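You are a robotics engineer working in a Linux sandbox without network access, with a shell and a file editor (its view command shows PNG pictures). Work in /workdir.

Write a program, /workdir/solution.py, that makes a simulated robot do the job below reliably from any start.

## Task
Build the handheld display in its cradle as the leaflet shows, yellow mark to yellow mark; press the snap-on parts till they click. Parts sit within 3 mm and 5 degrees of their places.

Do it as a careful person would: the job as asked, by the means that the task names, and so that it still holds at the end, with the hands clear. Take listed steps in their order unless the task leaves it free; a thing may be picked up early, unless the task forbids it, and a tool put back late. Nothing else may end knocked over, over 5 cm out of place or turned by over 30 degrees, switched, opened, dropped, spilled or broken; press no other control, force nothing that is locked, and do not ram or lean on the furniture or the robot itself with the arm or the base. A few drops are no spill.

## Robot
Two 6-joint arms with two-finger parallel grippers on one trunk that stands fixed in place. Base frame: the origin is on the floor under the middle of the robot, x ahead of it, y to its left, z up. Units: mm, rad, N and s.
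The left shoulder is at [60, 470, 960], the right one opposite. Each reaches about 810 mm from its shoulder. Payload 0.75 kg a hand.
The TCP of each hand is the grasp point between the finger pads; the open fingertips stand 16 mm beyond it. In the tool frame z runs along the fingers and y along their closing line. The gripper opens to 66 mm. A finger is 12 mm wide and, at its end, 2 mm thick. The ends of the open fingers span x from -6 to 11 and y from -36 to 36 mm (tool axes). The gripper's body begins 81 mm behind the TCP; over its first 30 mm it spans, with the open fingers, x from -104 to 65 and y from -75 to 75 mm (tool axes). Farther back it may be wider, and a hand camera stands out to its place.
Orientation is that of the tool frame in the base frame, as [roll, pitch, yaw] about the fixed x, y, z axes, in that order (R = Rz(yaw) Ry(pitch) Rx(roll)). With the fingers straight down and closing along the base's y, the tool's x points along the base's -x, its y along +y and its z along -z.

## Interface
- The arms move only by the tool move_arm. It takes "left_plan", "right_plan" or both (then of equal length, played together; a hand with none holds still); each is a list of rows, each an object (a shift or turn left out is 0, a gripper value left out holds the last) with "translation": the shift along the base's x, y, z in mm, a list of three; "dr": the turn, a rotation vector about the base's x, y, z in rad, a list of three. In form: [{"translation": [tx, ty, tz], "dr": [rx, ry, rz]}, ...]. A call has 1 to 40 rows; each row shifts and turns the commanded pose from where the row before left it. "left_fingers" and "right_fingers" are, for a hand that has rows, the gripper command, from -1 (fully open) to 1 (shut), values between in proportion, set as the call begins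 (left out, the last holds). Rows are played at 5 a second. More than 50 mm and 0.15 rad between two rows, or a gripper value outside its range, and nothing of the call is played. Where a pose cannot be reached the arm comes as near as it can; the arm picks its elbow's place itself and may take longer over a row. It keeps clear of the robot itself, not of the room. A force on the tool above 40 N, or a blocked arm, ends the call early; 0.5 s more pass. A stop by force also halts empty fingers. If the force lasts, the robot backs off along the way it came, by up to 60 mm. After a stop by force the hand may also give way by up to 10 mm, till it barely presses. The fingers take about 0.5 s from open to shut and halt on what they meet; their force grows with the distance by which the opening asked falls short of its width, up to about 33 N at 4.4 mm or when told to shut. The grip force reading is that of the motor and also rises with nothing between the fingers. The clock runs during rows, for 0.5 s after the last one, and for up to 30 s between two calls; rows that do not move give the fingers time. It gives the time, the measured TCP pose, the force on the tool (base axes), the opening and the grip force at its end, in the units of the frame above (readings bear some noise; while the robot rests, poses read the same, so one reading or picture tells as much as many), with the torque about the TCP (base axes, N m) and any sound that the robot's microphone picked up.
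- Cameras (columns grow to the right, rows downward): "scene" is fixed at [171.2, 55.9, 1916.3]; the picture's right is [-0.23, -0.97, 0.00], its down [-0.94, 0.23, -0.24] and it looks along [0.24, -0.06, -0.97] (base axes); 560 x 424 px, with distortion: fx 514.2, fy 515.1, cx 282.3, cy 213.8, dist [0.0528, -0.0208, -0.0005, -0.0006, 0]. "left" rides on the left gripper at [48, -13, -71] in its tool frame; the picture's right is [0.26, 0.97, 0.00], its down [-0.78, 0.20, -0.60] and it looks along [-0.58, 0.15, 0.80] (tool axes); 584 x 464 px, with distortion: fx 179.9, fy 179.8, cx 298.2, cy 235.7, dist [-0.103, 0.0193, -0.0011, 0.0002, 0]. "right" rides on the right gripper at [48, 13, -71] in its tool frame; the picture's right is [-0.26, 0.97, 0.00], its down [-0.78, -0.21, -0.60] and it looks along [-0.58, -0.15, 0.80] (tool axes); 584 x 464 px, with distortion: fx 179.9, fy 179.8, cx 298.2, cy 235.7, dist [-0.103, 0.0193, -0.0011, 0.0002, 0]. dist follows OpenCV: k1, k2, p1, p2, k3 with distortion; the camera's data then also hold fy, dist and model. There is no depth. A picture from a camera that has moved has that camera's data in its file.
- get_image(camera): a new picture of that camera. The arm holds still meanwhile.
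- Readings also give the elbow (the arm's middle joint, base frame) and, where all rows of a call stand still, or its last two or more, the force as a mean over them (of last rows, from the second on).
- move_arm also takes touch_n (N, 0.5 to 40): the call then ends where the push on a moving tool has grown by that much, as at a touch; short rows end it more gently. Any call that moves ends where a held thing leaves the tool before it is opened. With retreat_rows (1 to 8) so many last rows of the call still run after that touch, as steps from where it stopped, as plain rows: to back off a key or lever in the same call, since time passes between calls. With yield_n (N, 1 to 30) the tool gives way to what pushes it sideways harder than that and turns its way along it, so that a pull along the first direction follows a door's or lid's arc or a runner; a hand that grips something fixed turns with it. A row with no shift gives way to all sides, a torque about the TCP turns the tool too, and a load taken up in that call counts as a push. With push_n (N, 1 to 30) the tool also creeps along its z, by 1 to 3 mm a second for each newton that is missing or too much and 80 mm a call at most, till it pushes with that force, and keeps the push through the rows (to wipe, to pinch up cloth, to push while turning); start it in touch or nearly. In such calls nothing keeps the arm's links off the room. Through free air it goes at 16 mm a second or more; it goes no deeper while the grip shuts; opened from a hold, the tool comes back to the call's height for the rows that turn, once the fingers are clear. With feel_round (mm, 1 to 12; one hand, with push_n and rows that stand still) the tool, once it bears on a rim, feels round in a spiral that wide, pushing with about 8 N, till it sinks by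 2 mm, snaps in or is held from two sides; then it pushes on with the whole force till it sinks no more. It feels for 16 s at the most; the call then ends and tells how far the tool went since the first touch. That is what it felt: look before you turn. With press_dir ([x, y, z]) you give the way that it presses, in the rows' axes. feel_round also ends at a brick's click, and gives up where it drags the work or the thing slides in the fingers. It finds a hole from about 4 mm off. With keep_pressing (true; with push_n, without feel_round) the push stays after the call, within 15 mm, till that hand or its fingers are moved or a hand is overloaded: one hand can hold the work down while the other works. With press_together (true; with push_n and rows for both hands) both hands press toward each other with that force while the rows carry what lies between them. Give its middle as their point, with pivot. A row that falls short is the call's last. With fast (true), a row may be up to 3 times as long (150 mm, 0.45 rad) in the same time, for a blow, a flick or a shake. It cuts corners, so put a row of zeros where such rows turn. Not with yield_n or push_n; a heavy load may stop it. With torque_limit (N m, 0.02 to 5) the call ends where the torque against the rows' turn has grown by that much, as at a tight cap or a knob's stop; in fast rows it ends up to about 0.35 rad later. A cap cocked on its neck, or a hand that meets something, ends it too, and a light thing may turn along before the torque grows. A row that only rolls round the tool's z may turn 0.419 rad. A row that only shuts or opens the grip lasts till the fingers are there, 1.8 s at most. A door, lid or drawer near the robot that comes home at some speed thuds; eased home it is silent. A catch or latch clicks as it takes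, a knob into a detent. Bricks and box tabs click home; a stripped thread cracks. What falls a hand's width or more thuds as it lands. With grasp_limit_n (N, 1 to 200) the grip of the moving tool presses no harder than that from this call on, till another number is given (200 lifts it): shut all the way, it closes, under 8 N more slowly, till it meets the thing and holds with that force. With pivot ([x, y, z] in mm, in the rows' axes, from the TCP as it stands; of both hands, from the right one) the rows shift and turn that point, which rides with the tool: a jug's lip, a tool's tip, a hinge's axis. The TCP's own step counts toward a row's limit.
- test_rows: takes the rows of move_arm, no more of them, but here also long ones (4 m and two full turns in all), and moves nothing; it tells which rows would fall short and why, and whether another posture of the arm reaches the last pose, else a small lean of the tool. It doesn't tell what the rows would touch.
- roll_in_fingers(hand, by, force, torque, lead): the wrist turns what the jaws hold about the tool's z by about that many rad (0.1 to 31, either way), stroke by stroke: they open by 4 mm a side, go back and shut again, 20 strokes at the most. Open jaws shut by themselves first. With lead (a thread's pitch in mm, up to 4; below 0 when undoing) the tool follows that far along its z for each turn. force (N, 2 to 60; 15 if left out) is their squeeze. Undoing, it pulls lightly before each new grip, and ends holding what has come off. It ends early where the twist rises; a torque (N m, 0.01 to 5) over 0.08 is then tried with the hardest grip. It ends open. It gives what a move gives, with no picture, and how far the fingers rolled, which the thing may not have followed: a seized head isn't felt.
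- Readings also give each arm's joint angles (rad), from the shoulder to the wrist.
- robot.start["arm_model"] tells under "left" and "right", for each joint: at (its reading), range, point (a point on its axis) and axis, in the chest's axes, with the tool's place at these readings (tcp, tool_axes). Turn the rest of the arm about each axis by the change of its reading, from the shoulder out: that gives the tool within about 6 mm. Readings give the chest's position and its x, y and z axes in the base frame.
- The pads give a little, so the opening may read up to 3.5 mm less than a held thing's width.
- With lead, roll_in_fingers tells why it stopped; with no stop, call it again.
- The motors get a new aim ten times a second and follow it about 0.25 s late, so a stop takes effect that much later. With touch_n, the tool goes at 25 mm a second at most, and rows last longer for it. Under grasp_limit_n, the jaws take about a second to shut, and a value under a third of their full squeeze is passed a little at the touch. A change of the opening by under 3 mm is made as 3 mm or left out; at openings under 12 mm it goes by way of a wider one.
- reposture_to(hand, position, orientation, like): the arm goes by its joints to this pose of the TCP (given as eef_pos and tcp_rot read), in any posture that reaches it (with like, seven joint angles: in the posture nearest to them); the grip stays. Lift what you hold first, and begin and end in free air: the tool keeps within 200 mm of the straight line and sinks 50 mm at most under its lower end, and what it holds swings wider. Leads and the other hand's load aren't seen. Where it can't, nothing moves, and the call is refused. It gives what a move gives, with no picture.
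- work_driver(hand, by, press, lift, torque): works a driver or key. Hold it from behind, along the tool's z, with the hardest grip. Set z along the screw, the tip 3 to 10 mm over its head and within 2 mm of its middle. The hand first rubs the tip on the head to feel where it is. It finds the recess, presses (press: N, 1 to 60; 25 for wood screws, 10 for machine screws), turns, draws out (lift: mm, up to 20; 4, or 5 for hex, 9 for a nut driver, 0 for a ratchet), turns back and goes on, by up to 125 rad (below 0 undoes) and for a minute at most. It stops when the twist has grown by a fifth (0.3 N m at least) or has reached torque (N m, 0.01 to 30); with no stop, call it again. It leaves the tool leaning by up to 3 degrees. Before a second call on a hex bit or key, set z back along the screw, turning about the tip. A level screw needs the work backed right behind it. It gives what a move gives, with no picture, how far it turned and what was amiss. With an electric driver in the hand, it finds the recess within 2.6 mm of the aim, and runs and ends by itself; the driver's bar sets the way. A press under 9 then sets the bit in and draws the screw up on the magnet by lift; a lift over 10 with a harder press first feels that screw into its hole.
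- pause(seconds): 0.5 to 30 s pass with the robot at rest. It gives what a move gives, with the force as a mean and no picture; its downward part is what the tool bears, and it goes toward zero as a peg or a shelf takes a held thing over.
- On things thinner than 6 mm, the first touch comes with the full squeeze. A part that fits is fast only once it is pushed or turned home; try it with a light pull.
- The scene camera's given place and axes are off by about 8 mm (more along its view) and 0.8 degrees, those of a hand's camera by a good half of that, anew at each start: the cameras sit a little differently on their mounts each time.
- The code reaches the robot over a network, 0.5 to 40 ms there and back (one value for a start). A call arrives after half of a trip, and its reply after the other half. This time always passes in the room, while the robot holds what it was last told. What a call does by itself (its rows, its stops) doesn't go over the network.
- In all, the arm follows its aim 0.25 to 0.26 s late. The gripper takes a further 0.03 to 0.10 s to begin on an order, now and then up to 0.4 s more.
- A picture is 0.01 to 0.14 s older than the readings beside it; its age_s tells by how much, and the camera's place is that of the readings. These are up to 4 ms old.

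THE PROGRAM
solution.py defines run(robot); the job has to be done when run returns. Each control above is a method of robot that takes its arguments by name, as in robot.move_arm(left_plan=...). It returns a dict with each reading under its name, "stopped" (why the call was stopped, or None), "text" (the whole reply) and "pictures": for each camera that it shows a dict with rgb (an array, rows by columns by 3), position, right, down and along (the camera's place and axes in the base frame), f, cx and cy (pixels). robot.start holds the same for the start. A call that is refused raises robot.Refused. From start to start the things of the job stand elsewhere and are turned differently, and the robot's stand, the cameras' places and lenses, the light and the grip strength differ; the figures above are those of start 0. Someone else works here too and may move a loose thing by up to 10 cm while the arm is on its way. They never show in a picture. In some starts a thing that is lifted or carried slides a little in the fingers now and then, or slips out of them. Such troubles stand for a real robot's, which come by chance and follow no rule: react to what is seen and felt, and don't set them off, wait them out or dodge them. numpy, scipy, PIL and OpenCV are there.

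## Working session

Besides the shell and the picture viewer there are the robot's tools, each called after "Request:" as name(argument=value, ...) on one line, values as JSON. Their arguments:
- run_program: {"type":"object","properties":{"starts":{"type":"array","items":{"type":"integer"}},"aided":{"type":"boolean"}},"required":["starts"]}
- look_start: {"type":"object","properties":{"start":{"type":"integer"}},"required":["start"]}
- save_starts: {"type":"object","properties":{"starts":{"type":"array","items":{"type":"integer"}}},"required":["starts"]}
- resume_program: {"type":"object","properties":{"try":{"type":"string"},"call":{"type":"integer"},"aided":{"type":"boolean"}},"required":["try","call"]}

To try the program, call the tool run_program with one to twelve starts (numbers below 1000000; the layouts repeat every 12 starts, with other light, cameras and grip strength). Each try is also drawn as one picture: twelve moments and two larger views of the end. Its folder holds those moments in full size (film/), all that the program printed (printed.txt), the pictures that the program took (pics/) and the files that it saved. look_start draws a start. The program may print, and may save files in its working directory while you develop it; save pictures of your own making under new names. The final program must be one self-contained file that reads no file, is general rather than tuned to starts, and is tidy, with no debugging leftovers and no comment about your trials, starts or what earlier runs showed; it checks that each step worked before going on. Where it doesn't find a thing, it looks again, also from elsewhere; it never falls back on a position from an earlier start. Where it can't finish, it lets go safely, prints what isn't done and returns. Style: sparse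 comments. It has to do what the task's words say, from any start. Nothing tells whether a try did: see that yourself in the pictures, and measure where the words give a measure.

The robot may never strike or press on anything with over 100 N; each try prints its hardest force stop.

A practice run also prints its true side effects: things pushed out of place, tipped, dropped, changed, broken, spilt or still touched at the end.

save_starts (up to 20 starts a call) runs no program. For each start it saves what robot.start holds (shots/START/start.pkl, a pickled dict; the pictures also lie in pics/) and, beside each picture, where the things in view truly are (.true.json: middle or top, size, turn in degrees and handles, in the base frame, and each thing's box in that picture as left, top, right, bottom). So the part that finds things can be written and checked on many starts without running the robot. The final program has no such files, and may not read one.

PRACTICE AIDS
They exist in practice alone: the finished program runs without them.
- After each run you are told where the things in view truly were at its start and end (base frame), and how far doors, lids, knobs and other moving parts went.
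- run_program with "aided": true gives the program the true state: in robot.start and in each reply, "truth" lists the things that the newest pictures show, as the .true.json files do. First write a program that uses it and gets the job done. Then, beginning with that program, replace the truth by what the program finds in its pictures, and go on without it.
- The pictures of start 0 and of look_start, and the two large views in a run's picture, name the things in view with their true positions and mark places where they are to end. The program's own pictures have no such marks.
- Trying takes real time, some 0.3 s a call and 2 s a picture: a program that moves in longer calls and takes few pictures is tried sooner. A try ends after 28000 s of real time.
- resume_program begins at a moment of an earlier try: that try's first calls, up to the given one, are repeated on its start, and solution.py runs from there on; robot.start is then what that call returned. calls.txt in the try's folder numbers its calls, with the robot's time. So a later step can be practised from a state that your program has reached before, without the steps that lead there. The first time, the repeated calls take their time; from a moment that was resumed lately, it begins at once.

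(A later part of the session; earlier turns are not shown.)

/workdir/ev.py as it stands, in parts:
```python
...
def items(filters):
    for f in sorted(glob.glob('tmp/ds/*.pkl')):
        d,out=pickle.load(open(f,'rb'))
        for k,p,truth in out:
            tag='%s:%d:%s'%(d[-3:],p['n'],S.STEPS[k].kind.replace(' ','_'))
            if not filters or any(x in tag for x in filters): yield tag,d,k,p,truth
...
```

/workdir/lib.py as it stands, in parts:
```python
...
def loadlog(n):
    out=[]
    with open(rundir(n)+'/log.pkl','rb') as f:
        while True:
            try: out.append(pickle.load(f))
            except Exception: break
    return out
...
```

```bash
cd /workdir && sed -n 1185,1470p solution.py
```

```text
BODY = [(x, y, z) for y in range(-75, 76, 15) for x, z in ((-106, -79), (-106, -111), (69, -79), (69, -54))]
CARRY = 836
MARKS = ("cradle", "shell", "board", "frame", "cover")
SURE = 0.55
Sighting = namedtuple("Sighting", "mark T kind")
# In its pocket a pale sheet shows no edges; it is there if it leaves less than this share of the colours unexplained.
FAINT = {"light guide": 1.12, "diffuser": 0.88}
# places of a hand: x, y on its own side, z, heading inwards and lean in degrees
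PARK = (380, 520, 930, 90, 0)
SURVEY = [(480, 110, 885, 90, 8), (480, 240, 885, 90, 0), (590, 250, 885, 45, 25), (600, 400, 885, 45, 20),
          (480, 360, 885, 90, 0), (480, 480, 885, 90, 0)]
NEARER = [(300, 330, 900, 90, 0), (330, 60, 900, 90, 0)]
ROUND_CRADLE = [(490, 40, 850, 90, 20), (470, 60, 840, 135, 20), (450, 30, 840, 60, 30), (430, 40, 850, 20, 25),
                (500, 0, 835, 90, 28)]


def station(arm, place):
    x, y, z, heading, lean = place
    return pose((x, arm.sign * y, z), leaning(-arm.sign * heading * DEG, lean * DEG))


def raised(T, height):
    return shifted(T, (0, 0, height))


def bearing(arm, point):
    return np.arctan2(*(point[:2] - arm.points[1, :2])[::-1])


def grip_pose(step, heading, lean, skew=0):
    """The hand's pose in the frame of the part that it grips."""
    back, height = step.grip
    over = flat(0, 0, height - abs(skew) * step.width / 2, heading)
    return over @ pose((-back, 0, 0), rotation((skew, 0, 0)) @ leaning(0, lean)) @ pose(-TIP)


def apart(T, others):
    return all(norm(gap(T, U)[:2]) > 9 for U in others)


def wide(step):
    return min(step.width + step.room, 66)


def spread(thing, sideways, upward, tilt, turn):
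    return np.array([sideways, sideways, upward, tilt, tilt, turn if thing.period else 1e-4])


# ---------------------------------------------------------------- planning

class Planner(Scene):
    """Works out where the parts go and how the hands can get at them."""

    def __init__(self, robot):
        super().__init__(robot)
        self.built, self.spare_place, self.chance = {}, None, np.random.default_rng(0)

    def seat(self, step):
        return self.built[step.base].T @ pose(step.seat)

    def entry(self, arm, step):
        """The pose in which the part is set down, its lowest point, and the way in which it then slides.

        Some parts have too little room to go in flat. They go in with the far corner low and slide away from the
        shoulder, as the arm does anyhow when it bears down, till that corner meets the pocket's.
        """
        seat, size = raised(self.seat(step), step.leave), SHAPES[step.kind].high
        way = np.array([np.cos(bearing(arm, seat[:3, 3])), np.sin(bearing(arm, seat[:3, 3])), 0])
        if not step.tilt:
            return seat, np.zeros(3), way
        x, y = np.sign(way @ seat[:3, :2]) if WAITING[step.kind][2] else way @ seat[:3, :2]
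        turn = rotation(np.array([-y * step.tilt[1] / size[1], x * step.tilt[0] / size[0], 0]) / 2)
        corner = size * (x, y, 0)
        return seat @ pose(corner - (1.8 * x, 1.8 * y, 0), turn) @ pose(-corner), corner, way

    def home(self, thing):
        """Where the thing can wait with its edges free, if it has such a place."""
        for holder in self.things:
            if holder.kind == "panel holder" and thing.kind in PEDESTALS:
                return holder.T @ flat(*HOLDERS[holder.kind][thing.kind], WAITING[thing.kind][0] - BENCH_Z)
        return self.spare_place if thing.kind == "cover" and "shell" in self.built else None

    @staticmethod
    def clearance(point, things):
        return min((norm(np.maximum(np.abs(apply(inv(t.T), point)[:2]) - t.shape.high[:2], 0)) for t in things),
                   default=np.inf)

    def surface(self, points, without=None):
        """The height of whatever is known to lie under each point."""
        eye = np.r_[np.mean(points, 0)[:2], 20000]
        rays = (points - eye) / norm(points - eye)[:, None]
        return eye[2] + cast(self.bodies(without), eye, rays)[0] * rays[:, 2]

    def free_spot(self, thing):
        """A place on the bench before the cradle, as far as may be from other things."""
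        spots = [apply(self.built["cradle"].T, (x, -120, 0)) for x in (0, -30, 30, -70)]
        others = [t for t in self.things if t is not thing]
        return max(spots, key=lambda spot: min(self.clearance(spot, others), 40))

    def backdrop(self, thing):
        """A place with a plain, dark ground, against which a slide in the fingers shows for sure.

        The diffuser is too thin to be picked off the bench, so it keeps to the straight way.
        """
        if thing.kind == "diffuser" and self.home(thing) is not None:
            way = (self.home(thing) - self.built["cradle"].T)[:3, 3]
            return self.built["cradle"].T[:3, 3] + way * 175 / norm(way)
        return self.free_spot(thing)

    def headroom(self, hand, opening, without):
        """The least height of the fingers and the gripper's body over what lies under or close beside them."""
        tips = (f.pts[f.pts[:, 2] > -25] + (0, side * opening / 2, 0) for side, f in zip(SIDES, FINGERS))
        pts = (apply(hand, np.vstack([BODY, *tips]))[:, None] + loft((rect(3, 3), 0))).reshape(-1, 3)
        return (pts[:, 2] - self.surface(pts, without)).min()

    def cramp(self, hand, opening, thing):
        """A cost for the hand's nearness to other things; fingertips may brush the bench."""
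        hand = raised(hand, max(0, BENCH_Z + 3 - apply(hand, TIP)[2]))
        return 2 * np.clip(3 - self.headroom(hand, opening, thing), 0, 6)

    def ease(self, arm, hand, opening, thing):
        """What it costs to work with the hand at this pose, and the roll of the wrist; None if it is out of reach."""
        inwards = -arm.sign * wrap(np.arctan2(hand[0, 1], -hand[1, 1]) - bearing(arm, hand[:3, 3])) / DEG
        q = arm.solve(hand, 5) if -100 < inwards < 120 else None
        over = None if q is None else arm.solve(raised(hand, 60), 5)
        if over is not None:
            awkward = 0.7 * (inwards < 8) + 2 * (arm.sign * hand[1, 3] < -60) + 25 * max(0.3 - min(q[4], over[4]), 0)
            awkward += 10 * max(abs(q[5]) - 2.8, 0)
            return abs(inwards - 30) / 40 + awkward + self.cramp(hand, opening, thing), q[5]

    def plan(self, step, thing):
        """The arm, the lean, the skew, and the headings in the part's frame for taking it and for setting it down."""
        def ways(T, opening):
            tried = {heading: self.ease(arm, T @ grip_pose(step, heading, lean, skew), opening, thing)
                     for heading in np.arange(0, 360, 180 if thing.period else 15) * DEG}
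            return {heading: way for heading, way in tried.items() if way}

        options = []
        # At a lean of 30 degrees the camera looks straight down on the fingertips. A skew reaches a little farther.
        slants = [(abs(lean - 31) / 4 + abs(skew), lean * DEG, skew * DEG)
                  for lean in range(9, 43, 3) for skew in (0, -3, 3, -6, 6, -9, 9)[:7 if thing.period else 1]]
        for (cost, lean, skew), arm in product(sorted(slants), self.arms):
            if any(option[0] < cost + 1 for option in options) or arm.sign * thing.T[1, 3] < -150:
                continue
            takes = ways(thing.T, wide(step))
            puts = ways(self.entry(arm, step)[0], step.spread) if takes else {}
            options += [(takes[a][0] + puts[b][0] + cost + 0.3 * abs(takes[a][1] - puts[b][1]), arm, lean, skew, a, b)
                        for a, b in product(takes, puts) if a == b or thing.period <= np.pi]
        return min(options, key=lambda option: option[0])[1:] if options else None

    def lookout(self, point, back, heights=(105,)):
        """An arm and a pose from which its camera sees `point` from above, or from `back` mm behind."""
        for height, arm, lean in product(heights, sorted(self.arms, key=lambda arm: -arm.sign * point[1]), (30, 15, 0)):
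            heading = bearing(arm, point) - arm.sign * 25 * DEG
            T = flat(*point[:2], point[2] + height, heading) @ pose((-back, 0, 0), leaning(0, lean * DEG))
            if arm.at_ease(T, 40) and self.headroom(T, 66, None) > 12:
                return [(arm, T)]
        return []


# ---------------------------------------------------------------- moving and looking

class Mover(Planner):
    """Takes the hands about, and measures what they see on the way."""

    def travel(self, arm, goal):
        """Up, across, and down on to `goal`."""
        start = arm.hand()
        far = norm(gap(start, goal)[:2]) > 25
        level = max(CARRY if far else 0, goal[2, 3] + 10)
        if start[2, 3] < level - 4:
            self.rise(arm, level)
        if far:
            over = raised(goal, level - goal[2, 3])
            arm.move(over if arm.solve(over) is not None else goal)
        arm.move(goal, pace=8)

    @staticmethod
    def rise(arm, level=CARRY):
        lack = level - arm.hand()[2, 3]
        if lack > 4:
            arm.move(arm.near(raised(arm.hand(), lack)), pace=10)

    def approach(self, arm, goal):
        """Goes to `goal` with the fingers out of the camera's way."""
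        self.make_way(arm)
        if norm(gap(arm.hand(), goal)[:3]) > 8:
            self.rise(arm)
            arm.set_opening(66)
            self.travel(arm, goal)

    def make_way(self, arm):
        for other in self.arms:
            if other is not arm and abs(other.hand()[1, 3]) < 500:
                self.park(other)

    def park(self, arm):
        self.rise(arm)
        arm.move(station(arm, PARK))

    @staticmethod
    def lower(arm, point, target, mouth=0, leeway=1.0):
        """Comes down in short steps till `point` of the hand is at `target`; lines up before it passes `mouth`.

        Returns the height that is left if something is in the way, and infinity if it could not line up.
        """
        free, waits, owed, wanted = [arm.force[2]], 0, 0, np.inf
        for _ in range(40):
            miss = apply(arm.hand(), point) - target
            height, pressing = miss[2], arm.force[2] - np.clip(np.median(free), 2, 5)
            owed = 0.8 * owed + max(height - wanted, -owed)
            if height < 0.4 or pressing > 3.5 or owed > 6.5 and pressing > 1:
                break
            drop, over = min(height, 2.8), height - mouth
            if over > 0.3:
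                free.append(arm.force[2])
                drop = min(drop, max(0.45 * over, 1.3))
            if 0.3 < over < 2.5 and norm(miss[:2]) > leeway:
                waits += 1
                if waits <= 3:
                    drop = max(0.3, over / 3)
                elif norm(miss[:2]) > 2 * leeway and mouth:
                    return np.inf
            wanted = height - drop
            arm.nudge(point, target + (0, 0, wanted))
        return height

    def align(self, arm, view, without=None):
        """Measures the work in the cradle, if that is near."""
        marks = [self.built[kind] for kind in MARKS if kind in self.built]
        for mark in marks if norm(gap(arm.hand(), marks[0].T)[:2]) < 150 else ():
            if mark is not without:
                self.measure(arm, view, mark, self.slack(mark), 0.35)
        view.T = arm.camera()

    def inspect(self, arm, thing, least=0.4, loose=True):
        """Takes a picture, and measures the thing in it. Returns whether it was seen."""
        view = arm.look()
        self.align(arm, view, thing)
        return self.measure(arm, view, thing, loose * self.slack(thing), least)

    @staticmethod
    def slack(thing):
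        if thing.holder:
            return np.array([2.5, 0.1, 2.5, 0.02, 0.08, 0.02 * bool(thing.period)])
        return spread(thing, 1, 0.1, 0, 0.02) * (0 if thing.kind == "cradle" else 0.5 if thing.parent else 4)

    def jostle(self):
        """Whatever lies loose in the cradle may have slid within its guides."""
        for kind, play in (("shell", 0.4), ("board", 0.25), ("frame", 0.05)):
            if kind in self.built:
                self.loosen(self.built[kind], play * np.array([1, 0.8, 0, 0, 0, 0.5 / self.built[kind].shape.high[0]]))


# ---------------------------------------------------------------- finding things

class Finder(Mover):
    """Finds the parts at the outset, and again when one is not where it was."""

    def calibrate(self, arm):
        """Learns the arm's errors from the cradle as seen from several sides."""
        seen = 0
        for place in ROUND_CRADLE * 2:
            arm.move(station(arm, place))
            view = arm.look()
            if not seen:
                self.fit_fingers(arm, view)
                view.T = arm.camera()
                mark, T, _ = max(self.candidates(arm, view, "cradle"), key=lambda one: one[0], default=(0, 0, 0))
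                if mark < 0.08:
                    continue
                if "cradle" not in self.built:
                    self.built["cradle"] = self.add("cradle", T)
                    self.loosen(self.built["cradle"], np.array([30, 30, 0, 0, 0, 0.1]))
                cradle, level = self.built["cradle"], [0, 1, 5]
                H = self.belief.rows((cradle.slot, np.eye(6)), (arm.slot, arm.sensitivity(cradle.T, False)))
                self.belief.update(H[level], untwist(inv(cradle.T) @ T)[level], np.diag([5, 5, 0.05]) ** 2)
            seen += self.measure(arm, view, cradle)
            if seen < 3:
                self.belief.loosen(arm.slot, np.r_[0.15 * arm.DOUBT[:20], np.zeros(12)])
            if seen == len(ROUND_CRADLE):
                break
        if seen < 3:
            raise Trouble("the cradle is not to be seen")

    def survey(self, arm):
```

```bash
cd /workdir && sed -n 1630,2019p solution.py
```

```text
                self.inspect(arm, thing)
            elif self.shade(arm, thing, pose((0, 0, thing.shape.face))) < 0.6:
                thing.become("flipped " + kind)


# ---------------------------------------------------------------- handling parts

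class Fitter(Finder):
    """Takes a part, sets it in its seat and presses it home."""

    @staticmethod
    def holds(arm, step):
        return -4 < arm.opening - step.width < 2.5

    def check_hold(self, arm, step):
        if not self.holds(arm, step):
            raise Lost("the %s is not in the fingers" % step.kind)

    def take(self, arm, step, thing, heading, lean, skew=0):
        grip = grip_pose(step, heading, lean, skew)
        clear = max(thing.shape.face - step.grip[1], 0) + abs(skew) * step.width
        self.make_way(arm)
        above = raised(thing.T @ grip, clear + 35)
        behind = shifted(above, -40 * np.r_[above[:2, 0] / norm(above[:2, 0]), 0])
        self.travel(arm, behind if not thing.parent and arm.solve(behind) is not None else above)
        arm.set_opening(wide(step))
        if not (self.inspect(arm, thing) or thing.parent):
            raise Lost("the %s is not where it was" % step.kind)
        if not thing.parent:
            arm.move(raised(thing.T @ grip, clear + 25), pace=12)
        arm.move(raised(thing.T @ grip, clear + 10), pace=8)
        # From straight above, the knob is hardly darker than its holder.
        if not (self.inspect(arm, thing) or thing.parent or step.kind == "knob"):
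            raise Lost("the %s is not where it was" % step.kind)
        for _ in range(3):
            left = self.lower(arm, TIP, apply(thing.T @ grip, TIP))
            if left > (-1.2 if step.tilt else -2.5):
                break
            arm.move(raised(thing.T @ grip, clear + 20), pace=8)
            arm.move(raised(thing.T @ grip, clear + 8), pace=8)
        foreseen = 2.5 - self.headroom(thing.T @ grip, arm.opening, thing)
        if left > max(clear - 1.2, 4, min(foreseen, clear + 1 + step.room / 2 * tilt_of(thing.T))):
            raise Trouble("the fingers do not get down beside the %s" % step.kind)
        arm.set_opening(0, rows=10, grasp_limit_n=step.squeeze)
        self.check_hold(arm, step)
        squared = wrap(heading, np.pi / 2) * bool(thing.period) + gap(thing.T @ grip, arm.hand())[5]
        T = inv(arm.hand()) @ thing.T @ flat(0, 0, 0, squared)
        T[1, 3] = 0
        doubt = spread(thing, 0.7, 0.5, 0.015, 0.015) * [1, 0.2, 1, 1, 1, 1] * (3 if thing.parent else 1)
        doubt[3] += abs(skew) / 2
        thing.ground, thing.doubted, thing.held_as, thing.stuck = [], [], step, False
        self.reset(thing, T, doubt, holder=arm)
        self.rise(arm)
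        self.check_hold(arm, step)

    def resting_places(self, step, thing, rolls):
        """Batches of ways to lay the held thing down, as costs and poses of the hand: at home, then on the bench."""
        level, home = thing.T[:3, :3].T, self.home(thing)
        if home is not None:
            yield [(3 * turn * (thing.period > np.pi), home @ flat(0, 0, 0, turn) @ inv(thing.T))
                   for turn in (0, np.pi)]
        period = thing.period if thing.kind == step.kind else np.pi
        for roll in rolls:
            ways = []
            for turn in np.arange(24) * 15 * DEG:
                T = flat(0, 0, 0, yaw_of(self.seat(step)) + turn) @ pose(rot=rotation(-roll * level[:, 1]) @ level)
                lowest = np.vstack([apply(T @ thing.T, thing.shape.corners), apply(T, FINGERS[0].pts)])[:, 2].min()
                askew = abs(wrap(turn, period)) if thing.period or roll else 0
                ways.append((3 * askew, shifted(T, self.free_spot(thing) - (*(T @ thing.T)[:2, 3], lowest))))
            yield ways

    def put_down(self, arm, step, thing, rolls=(0,)):
        """Lays the held thing down where it is easy to take again, rolled by the first of `rolls` that can be done."""
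        for ways in self.resting_places(step, thing, rolls):
            ways = [(cost + norm(gap(hand, arm.hand())[3:]), hand) for cost, hand in ways
                    if arm.at_ease(hand, 90) and self.headroom(raised(hand, 2), wide(step), thing) > 0]
            if ways:
                break
        else:
            raise Trouble("there is no place to put the %s" % step.kind)
        hand = min(ways, key=lambda way: way[0])[1]
        if len(rolls) > 1:
            self.rise(arm, CARRY + 40)
            arm.move(raised(hand, 90))
        self.travel(arm, raised(hand, 16))
        if self.lower(arm, TIP, apply(hand, TIP) + (0, 0, 0.7)) > 0.4:
            arm.shift((0, 0, 3))
        arm.set_opening(wide(step), rows=5)
        self.reset(thing, thing.pose(), spread(thing, 2, 1, 0.02, 0.03))
        self.rise(arm)

    def slide(self, arm, step, held):
        """Pushes the low corner of a part, `held` in the hand, into the pocket's. Returns its height once there."""
        seat, (_, corner, way) = self.seat(step), self.entry(arm, step)
        for _ in range(6):
            T = inv(seat) @ arm.hand() @ held
            lack = ((corner - apply(T, corner)) * np.sign(corner))[:2].max() + 0.5
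            if lack < 0.3 or arm.force[2] > 9:
                break
            arm.shift(way * min(lack + 0.5, 2))
        T = inv(seat) @ arm.hand() @ held
        return apply(T, corner)[2] if norm(T[:2, 3]) < 3.5 else np.inf

    def put(self, arm, step, thing, turn):
        """Brings the held part down on to its seat and lets go; where it meets an edge, it goes up and tries again."""
        def goal(height):
            return raised(self.entry(arm, step)[0] @ flat(0, 0, 0, turn) @ inv(thing.T), height)

        for attempt in range(7):
            self.belief.loosen(thing.slot, 0.3 * self.slack(thing) * (attempt > 0))
            self.travel(arm, arm.near(pose((*self.backdrop(thing)[:2], max(CARRY, goal(25)[2, 3])), goal(0)[:3, :3])))
            self.check_hold(arm, step)
            self.inspect(arm, thing)
            for height in (30, 11):
                self.travel(arm, goal(step.mouth + height))
                self.check_hold(arm, step)
                self.inspect(arm, thing, 0.6, loose=False)
            T, corner, _ = self.entry(arm, step)
            beyond = 1.5 if step.tilt else 0
            aside = 0.7 * np.array([np.cos(2.4 * attempt), np.sin(2.4 * attempt), 0]) * (attempt > 1)
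            point = apply(thing.T @ flat(0, 0, 0, -turn), corner)
            left = self.lower(arm, point, apply(T, corner) + aside - (0, 0, beyond), step.mouth - step.leave + beyond,
                              0.9 if step.tilt else 0.6)
            if step.tilt and left - beyond < step.short + 1:
                left = self.slide(arm, step, thing.T @ flat(0, 0, 0, -turn))
            self.jostle()
            if left < step.short or self.ear.clicked:
                self.check_hold(arm, step)
                arm.set_opening(step.spread, rows=5)
                if self.ear.clicked or arm.opening > step.spread - 4:
                    return
                # The fingers are caught within a rim, and would lift that part out.
                arm.set_opening(0, rows=10, grasp_limit_n=step.squeeze)
                step = step._replace(leave=step.leave + 1.5)
            self.rise(arm, arm.hand()[2, 3] + 30)
        raise Trouble("the %s does not go in" % step.kind)

    def settle(self, step, thing, loose):
        """From now on the thing is taken to lie in its seat."""
        self.jostle()
        doubt = spread(thing, 0.8, 1.2, 0.004, 0.02) * (1 if loose else 0.4)
        self.reset(thing, self.seat(step), doubt, self.built[step.base])

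    def overlook(self, arm, step, thing):
        """Looks straight down on a part in its seat, with the fingers out of the way. Returns how far off it lies."""
        self.rise(arm)
        arm.set_opening(66)
        over = shifted(arm.hand(), (thing.T[:3, 3] - arm.camera()[:3, 3]) * [1, 1, 0])
        if arm.solve(over) is not None:
            arm.move(over)
        seen = self.inspect(arm, thing, 0.33)
        off = untwist(inv(self.seat(step)) @ thing.T)
        return np.abs(off[:2]).max() + abs(off[5]) * thing.shape.high[0] * bool(thing.period) if seen else np.inf

    def touch(self, arm, spot, opening, heading, lean):
        """Rests the fingertips on the origin of the frame `spot`."""
        hand = spot @ flat(0, 0, 0, heading) @ pose((0, 0, 0), leaning(0, lean)) @ pose(-TIP)
        for _ in range(3):
            self.rise(arm, hand[2, 3] + 28)
            if abs(arm.opening - opening) > 3:
                arm.set_opening(opening, rows=6, grasp_limit_n=20)
            self.travel(arm, raised(hand, 16))
            if self.lower(arm, TIP, apply(hand, TIP) - (0, 0, 6), 9, 0.9) < np.inf:
                return
        raise Trouble("the fingers cannot be lined up")

    def lies_flat(self, arm, step, thing, heading, lean):
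        """Feels the part's height at two opposite corners, and wipes one that is left on the rim into the pocket."""
        _, corner, way = self.entry(arm, step)
        for side in SIDES:
            spot = self.seat(step) @ pose(0.55 * side * corner + (0, 0, thing.shape.face))
            for _ in range(3):
                self.touch(arm, spot, 0, heading, lean)
                arm.bear(3)
                height = apply(inv(spot) @ arm.hand(), TIP)[2]
                if height < 1.1:
                    break
                arm.bear(3, np.tile(-side * 1.5 * way, (8, 1)))
            else:
                return False
        return True

    def bring(self, step, thing, plan):
        arm, lean, skew, taking, putting = plan
        if thing.period <= np.pi:
            turn = taking - putting * bool(thing.period)
            thing.T, taking = thing.T @ flat(0, 0, 0, turn), taking - turn
        self.take(arm, step, thing, taking, lean, skew)
        self.put(arm, step, thing, putting - taking)

    def finish(self, step, thing, plan):
        """Sees to it that a part which lies in its seat is home, and checks that."""
        arm, lean, _, _, heading = plan
        self.settle(step, thing, not self.ear.clicked)
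        if step.tilt:
            sits = self.lies_flat(arm, step, thing, heading, lean)
            self.settle(step, thing, not sits)
        for _ in range(2):
            if step.press and not self.ear.clicked:
                self.overlook(arm, step, thing)
                self.touch(arm, thing.T @ pose((0, 0, step.press[1])), step.press[0], heading, lean)
                arm.press(TIP)
                self.settle(step, thing, not self.ear.clicked)
        off = self.overlook(arm, step, thing)
        if off == np.inf and not self.ear.clicked:
            raise Lost("the %s is not in its place" % step.kind)
        if not (sits if step.tilt else self.ear.clicked if step.press else off < 2.2):
            raise Trouble("the %s does not sit right" % step.kind)


# ---------------------------------------------------------------- the job

class Job(Fitter):
    """Goes through the steps, and deals with parts that have strayed."""

    def vantage(self, thing, side):
        """An arm and a pose from which its camera has a clear view of one end of a tipped part."""
        middle, ways = apply(thing.T, (0, 0, thing.shape.face / 2)), []
        for far, arm, turn, lean in product((1, 1.3), self.arms, (-20, 25, 70), (10, 25, 38)):
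            eye = apply(thing.T, far * np.array([side * 120, 0, 130]))
            goal = pose(eye, leaning(bearing(arm, eye) - arm.sign * turn * DEG, lean * DEG)) @ pose(-arm.mount[:3, 3])
            _, y, z = apply(inv(goal @ arm.mount), middle) / norm(middle - eye)
            fingers = [(shape, goal @ pose((0, 33 * way, 0))) for way, shape in zip(SIDES, FINGERS)]
            rays = apply(thing.T, 2 * thing.shape.corners) - eye
            if (z > 0.6 and y < 0.45 and (cast(fingers, eye, rays / norm(rays)[:, None])[2] < 0).all()
                    and arm.sign * eye[1] > -150 and arm.at_ease(goal, 20) and self.headroom(goal, 66, thing) > 12):
                ways.append((far - z + (arm.sign * eye[1] < -60), arm, goal))
        return min(ways, key=lambda way: way[0])[1:] if ways else None

    def look_at_ends(self, thing):
        """Tells a tipped part's foot, which has a bore, from its top. Returns whether either could be looked at."""
        views, shades = {side: self.vantage(thing, side) for side in SIDES}, {side: 0.82 for side in SIDES}
        for side, view in views.items():
            if view:
                self.approach(*view)
                end = pose((side * thing.shape.high[0], 0, thing.shape.face / 2), rotation((0, np.pi / 2, 0)))
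                shades[side] = self.shade(view[0], thing, end)
        if shades[1] < shades[-1]:
            self.reset(thing, thing.T @ flat(0, 0, 0, np.pi), spread(thing, 1, 1, 0.01, 0.05))
        return any(views.values())

    @staticmethod
    def grips(step, thing):
        """Ways to grip a stray: the heading in degrees, the step that holds it so, and the gripped sides' height."""
        size, top, height = thing.shape.high, thing.shape.face, step.grip[1]
        if thing.kind != step.kind:
            height = top - 4 if top > 20 and thing.kind in FLIPPED else top / 2 - 3.5
        for heading, room in product(range(0, 360, 90 if thing.period else 15), (14, 6)):
            length, width = size[:2] if heading % 180 == 0 or not thing.period else size[1::-1]
            for back in (3, 0.45 * length, -0.45 * length)[:3 if length > 20 else 1] if width < 30 else ():
                held = step._replace(width=2 * width, grip=(back, height), room=room)
                for off in (0, -20, 20) if thing.kind in TIPPED and room > 6 else (0,):
                    yield heading + off, held, top
            if thing.kind == "board" and heading % 180 == 0:
                yield heading, step._replace(width=40, grip=(-27 * np.cos(heading * DEG), 3.5), room=room), 12

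    def retrieve(self, step, thing):
        """Takes a part by any grip and lays it down in the open, rolled towards upright if the grip allows."""
        if thing.kind in (*FLIPPED, "tipped spacer", "tipped speaker"):
            rolling = (0, 180) if thing.period else range(0, 360, 15)
        else:
            rolling = (180,) if thing.kind in TIPPED and self.look_at_ends(thing) else ()
        ways = []
        for (heading, held, top), lean in product(self.grips(step, thing), (12, 24, 32, 38)):
            hand = thing.T @ grip_pose(held, heading * DEG, lean * DEG)
            for arm in self.arms:
                if way := self.ease(arm, hand, wide(held), thing):
                    purchase = top - held.grip[1] + min(self.headroom(hand, wide(held), thing), 0)
                    useful = heading in rolling and lean > 20
                    cost = (way[0] + abs(lean - (38 if useful else 31)) / 6 + abs(held.grip[0]) / 20 + 4 * (not useful)
                            + 4 * np.clip(3.5 - purchase, 0, 8) + 1.5 * (held.room < 14)
                            + 2 * bool(thing.period and heading % 90) + self.chance.uniform(0, thing.tries))
                    ways.append((cost, arm, held, heading * DEG, lean * DEG, useful))
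        if not ways:
            raise Trouble("no grip on the %s is within reach" % thing.kind)
        arm, held, heading, lean, useful = min(ways, key=lambda way: way[0])[1:]
        if not thing.period:
            thing.T, heading = thing.T @ flat(0, 0, 0, heading), 0
        self.take(arm, held, thing, heading, lean)
        most = 124 if thing.kind in FLIPPED else 88
        self.put_down(arm, held._replace(room=14), thing, np.r_[most:55:-4, 0] * DEG if useful else (0,))

    def shift_cover(self):
        """A spacer can fall in through the waiting cover's window."""
        for cover in self.things:
            if cover.kind == "cover" and not cover.strayed:
                cover.strayed = True
                try:
                    self.retrieve(next(step for step in STEPS if step.kind == "cover"), cover)
                except Trouble:
                    self.recover(cover)
                    T = cover.pose()
                    self.reset(cover, flat(*T[:2, 3], BENCH_Z, yaw_of(T)), spread(cover, 3, 0, 0, 0.03))

    def recover(self, thing):
        """Lays down what is still held and draws the hands back."""
        arm = thing.holder
        if arm and self.holds(arm, thing.held_as) and not self.ear.clicked:
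            self.put_down(arm, thing.held_as, thing)
        for arm in self.arms:
            if arm.opening > 2 and arm.reply[arm.side + "_grip_force"] > 2:
                arm.set_opening(arm.opening + 10, rows=5)
            self.rise(arm)

    def attempt(self, step, thing, lost):
        """One go at fitting a part. Returns False if the part could only be laid ready."""
        if step.press and self.ear.clicked:
            self.settle(step, thing, False)
            return True
        if lost:
            self.find(step, thing)
        plan = self.plan(step, thing) if thing.kind == step.kind and not thing.stuck else None
        if plan:
            arm, lean, skew, heading, _ = plan
            off = untwist(inv(self.seat(step)) @ thing.T)
            askew = abs(wrap(off[5], thing.period)) * thing.shape.high[0] if thing.period else 0
            sunk = min(step.grip[1], 0) - 1 if self.home(thing) is None else -1
            if lost and norm(off[:2]) + askew < (7 if step.tilt else 2) and abs(off[2]) < (8 if step.tilt else 4):
                self.make_way(arm)
                self.travel(arm, raised(self.seat(step) @ grip_pose(step, plan[4], lean), 60))
            elif not lost or self.headroom(thing.T @ grip_pose(step, heading, lean, skew), wide(step), thing) > sunk:
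                self.bring(step, thing, plan)
            else:
                plan = None
        if plan:
            self.finish(step, thing, plan)
        else:
            self.retrieve(step, thing)
        return bool(plan)

    def install(self, step):
        thing = next((t for t in self.things if t.kind == step.kind and not t.parent), None)
        lost, self.ear.clicked = thing is None, False
        if lost:
            thing = self.add(step.kind, flat(*self.seat(step)[:2, 3], 0))
            thing.doubted.append(thing.T)
        for _ in range(12):
            try:
                if self.attempt(step, thing, lost):
                    self.built[step.kind] = thing
                    return
                lost = True
            except Trouble as trouble:
                gone = isinstance(trouble, Lost)
                thing.stuck = thing.strayed and not (gone or thing.parent or thing.holder or thing.stuck)
                lost, thing.tries = gone or lost and not thing.parent, thing.tries + 1
                if thing.tries > 7:
                    break
                try:
                    self.recover(thing)
                    if lost and thing.tries > 2 and step.kind == "spacer":
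                        self.shift_cover()
                except Trouble:
                    lost = True
        raise Trouble("the %s could not be fitted" % step.kind)

    def prepare(self):
        found = []
        for arm in self.arms:
            arm.take_control(arm.solve(station(arm, PARK)))
        for arm in self.arms:
            self.fit_fingers(arm, arm.look())
            self.calibrate(arm)
            found += self.survey(arm)
            arm.move(station(arm, PARK))
        self.assign(found)
        self.place_holders()

    def withdraw(self):
        """Lays down what is still held and takes both hands clear of the work."""
        for arm in self.arms:
            if arm.command is not None:
                with suppress(Trouble):
                    for thing in self.things:
                        if thing.holder is arm:
                            self.recover(thing)
                with suppress(Trouble):
                    self.park(arm)


def run(robot):
    job, remaining = Job(robot), list(STEPS)
    try:
        job.prepare()
        while remaining:
            job.install(remaining[0])
            remaining.pop(0)
    except (Trouble, ValueError) as trouble:
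        print("Stopped: %s. Not fitted: %s." % (trouble, ", ".join(step.kind for step in remaining)))
    job.withdraw()
```

```bash
cd /workdir && grep -n "STEPS = " -B6 -A26 solution.py && sed -n 186,280p solution.py && cat lib.py | head -60 && cat mk.sh && ls runs | tail -70 | tr '\n' ' '
```

```text
1162-# mouth, leave, short: heights over the seat where it may first touch, where it is let go, and what it may lack of that.
1163-# spread: the opening on letting go.  tilt: how much lower one end and one side go in.
1164-# press: for a snap-on part, the opening of the fingers that press it and the height of the face they press on.
1165-# room: how much wider than the part the fingers come down.
1166-Step = namedtuple("Step", "kind base seat width grip squeeze mouth leave short spread tilt press room",
1167-                  defaults=(None, None, 14))
1168:STEPS = [
1169-    Step("shell", "cradle", (0, 0, 10), 57.7, (0, 5), 25, 10.5, 0, 2.5, 66),
1170-    Step("speaker", "shell", (30.2, 0, 3.9), 27.7, (1, 5), 20, 3, 0, 1.8, 35, (3.5, 3.5)),
1171-    Step("battery", "shell", (-20, 0, 3.7), 33.5, (2, 3), 20, 3, 1, 1.3, 39, press=(0, 9.8)),
1172-    *(Step("spacer", "shell", (*post, 3.8), 12, (1, 7.5), 20, 20.2, 7, 8, 20) for post in POSTS),
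1173-    Step("board", "shell", (0, 0, 16.8), 46, (0, -2), 20, 7.2, 2.5, 1.8, 56),
1174-    Step("frame", "board", (-20, 0, 1.6), 46, (22, 4.5), 16, 4.8, 1.4, 2, 58, press=(0, 5.8)),
1175-    Step("light guide", "frame", (0, 0, 5.8), 40, (1, -2.5), 7, 6.2, 0, 3, 58, (3.5, 3.5)),
1176-    Step("diffuser", "frame", (0, 0, 8.8), 40, (5, -4.8), 5, 3.2, 0, 2, 58, (9.5, 3.2)),
1177-    Step("screen", "frame", (0, 0, 9.8), 40, (5, -4), 6, 2.2, 0, 1.5, 58, (8.5, 3)),
1178-    Step("bezel", "frame", (0, 0, 8), 50.4, (1, -1.5), 12, 4, 1, 2, 60, press=(41, 5)),
1179-    Step("cover", "shell", (0, 0, 13.5), 58, (0, 8), 25, 12, 0.5, 3, 66, press=(44, 22)),
1180-    *(Step(kind, "board", (27, y, 20), 12.8, (1, 5), 20, 4.6, 0.7, 2, 19, press=(0, 12))
1181-      for kind, y in (("red cap", 16), ("yellow cap", 0), ("green cap", -16))),
1182-    Step("knob", "board", (54, 0, 20), 21.5, (1, 7), 20, 8.8, 0.7, 4, 28, press=(0, 16))]
1183-
1184-TIP = np.array([-2.3, 0, 16.5])
1185-BODY = [(x, y, z) for y in range(-75, 76, 15) for x, z in ((-106, -79), (-106, -111), (69, -79), (69, -54))]
1186-CARRY = 836
1187-MARKS = ("cradle", "shell", "board", "frame", "cover")
1188-SURE = 0.55
1189-Sighting = namedtuple("Sighting", "mark T kind")
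1190-# In its pocket a pale sheet shows no edges; it is there if it leaves less than this share of the colours unexplained.
1191-FAINT = {"light guide": 1.12, "diffuser": 0.88}
1192-# places of a hand: x, y on its own side, z, heading inwards and lean in degrees
1193-PARK = (380, 520, 930, 90, 0)
1194-SURVEY = [(480, 110, 885, 90, 8), (480, 240, 885, 90, 0), (590, 250, 885, 45, 25), (600, 400, 885, 45, 20),
                first = t < depth[near]
                k = near[first]
                depth[k], owner[k] = t[first], -2 if solid.vague else index
                colour[k] = shape.light * albedo[first] * (0.6 + 0.4 * np.maximum(normal[first] @ T[2, :3], 0))[:, None]
    return depth, colour, owner


# ---------------------------------------------------------------- the parts (x towards the yellow end, foot at z = 0)

BENCH_Z = 740.0
BENCH, FOAM, PINK, PAINT = (45, 135, 125), (68, 68, 73), (240, 170, 190), (160, 0, 200)
WHITE, YELLOW, RED, BLACK = (245, 245, 240), (238, 212, 70), (228, 85, 82), (15, 15, 15)
SIDES = (-1, 1)
POSTS = [(60 * i, 15 * j) for i in SIDES for j in SIDES]
PEDESTALS = {"board": (90, 26, -50, -85), "frame": (50, 28, 95, -85), "light guide": (44, 26, -92, 0),
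             "diffuser": (44, 26, 0, 0), "screen": (44, 26, 92, 0), "bezel": (60, 38, 0, 85)}


def guide(length, width, x, y, z0, z1, z2, vague=False):
    """A white bar with a roof."""
    bar, ridge = rect(length, width, x, y), rect(length, 0.2, x, y) if length > width else rect(0.2, width, x, y)
    return Solid(loft((bar, z0), (bar, z1), (ridge, z2)), WHITE, vague=vague)


def cradle_shape():
    return Shape([slab(rect(196.2, 103.3), 0, 8.5, (205, 212, 215)),
                  slab(rect(10, 40, 91.2), 8.5, 8.7, (240, 228, 110)),
                  *(guide(7, 43.5, 79.6 * i, 0, 8.5, 13.9, 18.9, True) for i in SIDES),
                  *(guide(27, 7, 57 * i, 33.15 * j, 8.5, 13.9, 18.9, True) for i in SIDES for j in SIDES),
                  *(slab(disc(3.6, 90.5 * i, 44.3 * j), 8.5, 8.8, (70, 72, 75)) for i in SIDES for j in SIDES)])


def shell_shape():
    grey, dark = (95, 100, 108), (60, 64, 70)
    return Shape([
        slab(rect(150, 57.7, corner=4), 0.5, 12.8, grey, [slab(rect(144.4, 52, corner=1.5), 3.7, 12.81, edges=False)]),
        slab(disc(35, 30.2), 3.7, 6.5, (125, 130, 138), [slab(disc(29.4, 30.2), 3.69, 6.51, dark)]),
        slab(rect(6.2, 24.3, 2.2), 3.7, 4.5, RED), slab(rect(3, 24, 74), 8, 14.4, YELLOW),
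        *(slab(disc(4.7, *p), 3.7, 21.5, (125, 100, 25)) for p in POSTS),
        *(Solid(loft((disc(4.7, *p), 21.5), (disc(2.4, *p), 24)), (200, 160, 60)) for p in POSTS),
        *(slab(rect(1.7, 44.5, 71.5 * i), 3.7, 15.2, dark, edges=False) for i in SIDES),
        *(slab(rect(23.7, 1.7, 58 * i, 25.1 * j), 3.7, 15.2, dark, edges=False) for i in SIDES for j in SIDES)])


def board_shape():
    steel = (185, 190, 190)
    keys = [body for y in (-16, 0, 16) for body in (
        slab(rect(8, 8, 27, y), 1.6, 7.5, steel), slab(disc(6.6, 27, y), 7.5, 19.7, (45, 45, 48)),
        slab(disc(4.5, 27, y), 19.7, 24.4, WHITE))]
    return Shape([
        slab(rect(137, 46), 0, 1.6, (58, 140, 85), [slab(disc(5.6, *p), -0.01, 1.61) for p in POSTS]),
        *(guide(2.7, 16, x, 0, 1.6, 4, 6.2) for x in (-50.3, 10.3)),
        *(guide(12, 2.7, x, 17.5 * j, 1.6, 4, 6.2) for x in (-40, 0) for j in SIDES),
        slab(rect(14, 14, -30), 1.6, 1.7, (75, 75, 80)), *keys, slab(rect(14, 12, 54), 1.6, 9.3, steel),
        slab(disc(8.5, 54), 9.3, 19.2, (110, 140, 130)), slab(disc(4.4, 54), 19.2, 28.6, (150, 160, 160))])


def frame_shape():
    notches = [slab(rect(21.4, 6.72, 0, 19.65 * j), 3.19, 12.01) for j in SIDES]
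    pocket = slab(rect(59.2, 41.2), 5.8, 12.01, WHITE, edges=False)
    return Shape([slab(rect(68, 46), 3.2, 12, WHITE, [pocket, *notches]), slab(rect(56, 31), 0, 3.2, WHITE)])


def bezel_shape():
    return Shape([slab(rect(72.4, 50.4), 4, 5, (135, 150, 155), [slab(rect(54, 35), 3.99, 5.01)]),
                  slab(rect(72.4, 50.4), 0, 4, (80, 85, 90), [slab(rect(70, 48), -0.01, 4.01)])])


def cover_shape():
    holes = [disc(11.6, 54), rect(54, 35, -20), *(disc(9.6, 27, y) for y in (-16, 0, 16))]
    return Shape([slab(rect(150, 58), 0, 22, (242, 180, 90), [
        *(slab(hole, 19.9, 22.01) for hole in holes), slab(rect(145, 53), -0.01, 20, (90, 60, 30), edges=False)])])


def finger_shape(side):
    def across(x, z):
        return [(x, side * (-0.1 + (16 - z) * 0.0918), z), (x, side * (1.94 + (16 - z) * 0.405), z)]

    wedge = [p for x, z in ((4.3, 16), (-5.4, 16), (16.1, -40), (14, -50), (-28.2, -50)) for p in across(x, z)]
    knuckle = [(x, side * y, z) for x, z in disc(18.3, 14.6, -49.8) for y in (6.5, 24.9 - (z + 49.8) / 10)]
    heel = [(x, side * y, z) for y in (5.5, 25)
            for x, z in ((-27.5, -47), (-29.6, -54.5), (-27, -57), (-21, -58.8), (15, -58.8), (15, -47))]
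    stem = [(x, side * y, z) for x in (-22, 14) for y in (6.7, 26) for z in (-55, -85)]
    return Shape([Solid(np.add(pts, (3.1, 0, 0.5)), BLACK, edges=sharp)
                  for pts, sharp in ((wedge, True), (knuckle, True), (heel, False), (stem, False))], 1.5)


def bore(colour):
    return [slab(disc(5.4), -0.01, 6, np.multiply(colour, 0.25), edges=False)]


def cap_shape(colour):
    return Shape([slab(disc(12.8), 0, 12, colour, bore(colour))], 1.5)


import numpy as np, cv2, json, pickle
from scipy.spatial.transform import Rotation as Rot
def loadcam(p):
    d=json.load(open(p.replace('.png','.json')))
    d['rgb']=cv2.imread(p)[:,:,::-1].copy()
    return d
def KD(c):
    return np.array([[c['f'],0,c['cx']],[0,c['fy'],c['cy']],[0,0,1.]]),np.array(c['dist'],float)
def camR(c):
    return np.array([c['right'],c['down'],c['along']],float).T
def ray(c,uv):
    K,D=KD(c)
    p=cv2.undistortPointsIter(np.array(uv,float).reshape(-1,1,2),K,D,None,None,(cv2.TERM_CRITERIA_COUNT,50,0)).reshape(-1,2)
    return np.c_[p,np.ones(len(p))]@camR(c).T
def onz(c,uv,z):
    r=ray(c,uv);o=np.array(c['position'])
    return o+r*((z-o[2])/r[:,2])[:,None]
def proj(c,P):
    K,D=KD(c)
    q=(np.array(P,float).reshape(-1,3)-np.array(c['position']))@camR(c)
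    return cv2.projectPoints(q,np.zeros(3),np.zeros(3),K,D)[0].reshape(-1,2)
import glob
def rundir(n):
    return sorted(glob.glob('/workdir/runs/%03d_*'%n))[0] if isinstance(n,int) else n
def loadlog(n):
    out=[]
    with open(rundir(n)+'/log.pkl','rb') as f:
        while True:
            try: out.append(pickle.load(f))
            except Exception: break
    return out
def Rm(rpy): return Rot.from_euler('xyz',rpy).as_matrix()
def sheet(ims,cols,path,scale=1):
    ims=[cv2.resize(i,None,fx=scale,fy=scale,interpolation=cv2.INTER_CUBIC) if scale!=1 else i for i in ims]
    h=max(i.shape[0] for i in ims);w=max(i.shape[1] for i in ims)
    rows=(len(ims)+cols-1)//cols
    o=np.zeros((rows*h,cols*w,3),np.uint8)
    for k,i in enumerate(ims): o[k//cols*h:k//cols*h+i.shape[0],k%cols*w:k%cols*w+i.shape[1]]=i
    cv2.imwrite(path,o[:,:,::-1])
def plot(panels,path,W=1500,H=170):
    cols=[(0,0,200),(200,0,0),(0,140,0),(0,140,200),(160,0,160),(90,90,90)]
    out=[]
    for P in panels:
        im=np.full((H,W,3),255,np.uint8)
        P=[np.array(s,float) for s in P]; P=[np.c_[np.arange(len(s)),s] if s.ndim==1 else s for s in P]
        A=np.vstack(P);lo=np.nanmin(A,0);hi=np.nanmax(A,0)+1e-9
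        f=lambda s:np.c_[50+(s[:,0]-lo[0])/(hi[0]-lo[0])*(W-60),H-8-(s[:,1]-lo[1])/(hi[1]-lo[1])*(H-16)]
        st=10**np.floor(np.log10((hi[1]-lo[1])/2.0));st*= 1 if (hi[1]-lo[1])/st<8 else 2 if (hi[1]-lo[1])/st<14 else 5
        for v in np.arange(np.ceil(lo[1]/st)*st,hi[1],st):
            y=int(f(np.array([[0,v]]))[0,1]);cv2.line(im,(50,y),(W,y),(220,220,220));cv2.putText(im,'%g'%round(v,4),(2,y+4),0,0.4,(0,0,0))
        for s,c in zip(P,cols):
            q=f(s).astype(np.int32);cv2.polylines(im,[q],False,c,1,cv2.LINE_AA)
            for x in q: cv2.circle(im,tuple(map(int,x)),1,c,-1)
        im[-1]=0;out.append(im)
    cv2.imwrite(path,np.vstack(out))
def pics(n):
    out=[];last=None
    for i,name,tag,a,r in loadlog(n):
        if 'left_eef_pos' in r: last=r
        if name=='get_image':
#!/bin/bash
# mk.sh LAST [checkpoint] [extra.py]
cd /workdir
{ for f in src/*.py; do cat $f; echo; echo; done; cat devjob.py; echo "LAST=$1; RESUME='${2:+/workdir/runs/$2}'"; [ -n "$3" ] && cat $3; } > solution.py
python3 -B -c "import solution"
034_start144 034_start145 034_start146 034_start147 035_start144 036_start144 037_start144 038_start144 039_start148 039_start149 039_start150 039_start151 039_start152 039_start153 039_start154 039_start155 040_start156 040_start157 040_start158 040_start159 040_start160 040_start161 040_start162 040_start163 041_start164 041_start165 041_start166 041_start167 041_start168 041_start169 041_start170 041_start171 041_start172 041_start173 041_start174 041_start175 042_start170 043_start170 044_start176 044_start177 044_start178 044_start179 044_start180 044_start181 044_start182 044_start183 044_start184 044_start185 044_start186 044_start187 045_start179 046_start177 047_start186 048_start188 048_start189 048_start190 048_start191 048_start192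 048_start193 048_start194 048_start195 048_start196 048_start197 048_start198 048_start199 049_start198 050_start198 051_start198 052_start198 053_start198 
```

```bash
cd /workdir && cat devjob.py && python3 - <<'E'
from lib import *
L=loadlog('/workdir/runs/044_start186')
print(len(L)); 
for e in L[100:104]:
    i,name,tag,a,r=e
    print(i,name,tag,{k:(v if k[-4:]!='plan' else len(v)) for k,v in a.items()}, list(r.keys()))
E
```

```text
import pickle as _pk, os as _os, time as _tm
np.set_printoptions(precision=1,suppress=True,linewidth=200)
class Log:
    def __init__(s,robot,n=0):
        s.r=robot; s.start=robot.start; s.Refused=robot.Refused; s.f=open('log.pkl','wb'); s.n=n; s.tag=''
        s.put('start',{},robot.start)
    def put(s,name,k,r):
        s.last=r
        _pk.dump((s.n,name,s.tag,k,r),s.f); s.f.flush(); s.n+=1
    def __getattr__(s,name):
        def call(**k):
            r=getattr(s.r,name)(**k); s.put(name,k,r)
            t=r.get('text','')
            for key in ('sound','Sound','hear','click'):
                if key in t: say('   TEXT',[l for l in t.split('\n') if key in l][:2]);break
            return r
        return call
ALLENDS=False;LOG=None;_F=None;_V=None
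def say(*a):
    global _F
    if _F is None: _F=open('say.txt','w')
    print(LOG.n-1 if LOG else '',*a,file=_F,flush=True)
def _ids():
    d={id(v):('g',k) for k,v in globals().items() if isinstance(v,type) and v.__module__==Job.__module__}
    d.update({id(v):('s',k) for k,v in SHAPES.items()});d[id(LOG)]=('r',0)
    d.update({id(v[1]):('w',k) for k,v in WAITING.items() if v[1]})
    return d
def save(job,name):
    ids=_ids()
    class P(_pk.Pickler):
        def persistent_id(s,o): return ('t',STEPS.index(o)) if isinstance(o,Step) and o in STEPS else ('u',tuple(o)) if isinstance(o,Step) else ('n',0) if isinstance(o,(Fit,View)) else ids.get(id(o))
    with open('cp_%s.pkl'%name,'wb') as f:
        _pk.dump(LOG.n-1,f);P(f).dump(job)
    say('CHECKPOINT',name)
def restore(path):
    class U(_pk.Unpickler):
        def persistent_load(s,p): return {'t':STEPS.__getitem__,'u':lambda k:Step(*k),'g':lambda k:globals()[k],'s':SHAPES.get,'r':lambda k:LOG,'w':lambda k:WAITING[k][1],'n':lambda k:None}[p[0]](p[1])
    with open(path,'rb') as f:
        n=_pk.load(f);job=U(f).load()
    if not hasattr(job,'ear'):
        job.ear=Ear()
        for a in job.arms: a.ear=job.ear
        for t in job.things: t.__dict__.setdefault('stuck',False)
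    if LOG: LOG.n=n+1
    return job
_measure=Scene.measure
def _m(self,arm,view,thing,*a,**k):
    global _V
    thing.surprise=0;T0=thing.pose();t=_tm.time()
    ok=_measure(self,arm,view,thing,*a,**k);f=thing.fit
    say('     see',thing.kind,'OK' if ok else 'NO','%.2f n%d s%.0f'%(f.score,f.count,thing.surprise),untwist(inv(T0)@f.frame)*[1,1,1,1e3,1e3,1e3])
    if _V is None: _V=open('fits.pkl','wb')
    if f.count>=5: _pk.dump((LOG.n-1,arm.side,thing.kind,ok,f.edges.uv+f.edges.normal*0,f.agree,view.T,f.frame,arm.hand(),arm.opening,[(t.kind,t.pose()) for t in self.things]),_V);_V.flush()
    return ok
Scene.measure=_m
def run(robot):
    global LOG
    LOG=robot=Log(robot)
    if 'arm_model' in robot.start and not RESUME:
        job=Job(robot);job.prepare();first=0
    else:
        job=restore(RESUME);first=int(RESUME.split('_')[-1][:-4].strip('p'))
    main(job,first)
def truth(*word):
    return [(t['name'][-9:],t['centre'],t.get('yaw'),t.get('tilt')) for t in LOG.last.get('truth',[]) if any(w in t['name'] for w in word)]
def main(job,first):
    try:
        for k in range(first,LAST):
            save(job,k);job.install(STEPS[k])
        save(job,LAST);say('ALL DONE')
    except Trouble as e: print('GAVE UP',e);say('GAVE UP',e)
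    job.withdraw()
2175
100 get_image  {'camera': 'right'} ['stopped', 'text', 'taken', 'truth', 'pictures']
101 move_arm  {'right_plan': 1} ['stopped', 'text', 'clock', 'left_eef_pos', 'left_tcp_rot', 'left_contact_force', 'left_ft_torque', 'left_gripper_width', 'left_grip_force', 'left_joint angles', 'left_elbow', 'right_eef_pos', 'right_tcp_rot', 'right_contact_force', 'right_ft_torque', 'right_gripper_width', 'right_grip_force', 'right_joint angles', 'right_elbow', "right joints allow a turn about the tool's z of", 'chest position', 'chest axes', 'truth', 'pictures']
102 move_arm  {'right_plan': 1} ['stopped', 'text', 'clock', 'left_eef_pos', 'left_tcp_rot', 'left_contact_force', 'left_ft_torque', 'left_gripper_width', 'left_grip_force', 'left_joint angles', 'left_elbow', 'right_eef_pos', 'right_tcp_rot', 'right_contact_force', 'right_ft_torque', 'right_gripper_width', 'right_grip_force', 'right_joint angles', 'right_elbow', "right joints allow a turn about the tool's z of", 'chest position', 'chest axes', 'truth', 'pictures']
103 move_arm  {'right_plan': 1} ['stopped', 'text', 'clock', 'left_eef_pos', 'left_tcp_rot', 'left_contact_force', 'left_ft_torque', 'left_gripper_width', 'left_grip_force', 'left_joint angles', 'left_elbow', 'right_eef_pos', 'right_tcp_rot', 'right_contact_force', 'right_ft_torque', 'right_gripper_width', 'right_grip_force', 'right_joint angles', 'right_elbow', "right joints allow a turn about the tool's z of", 'chest position', 'chest axes', 'truth', 'pictures']
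```

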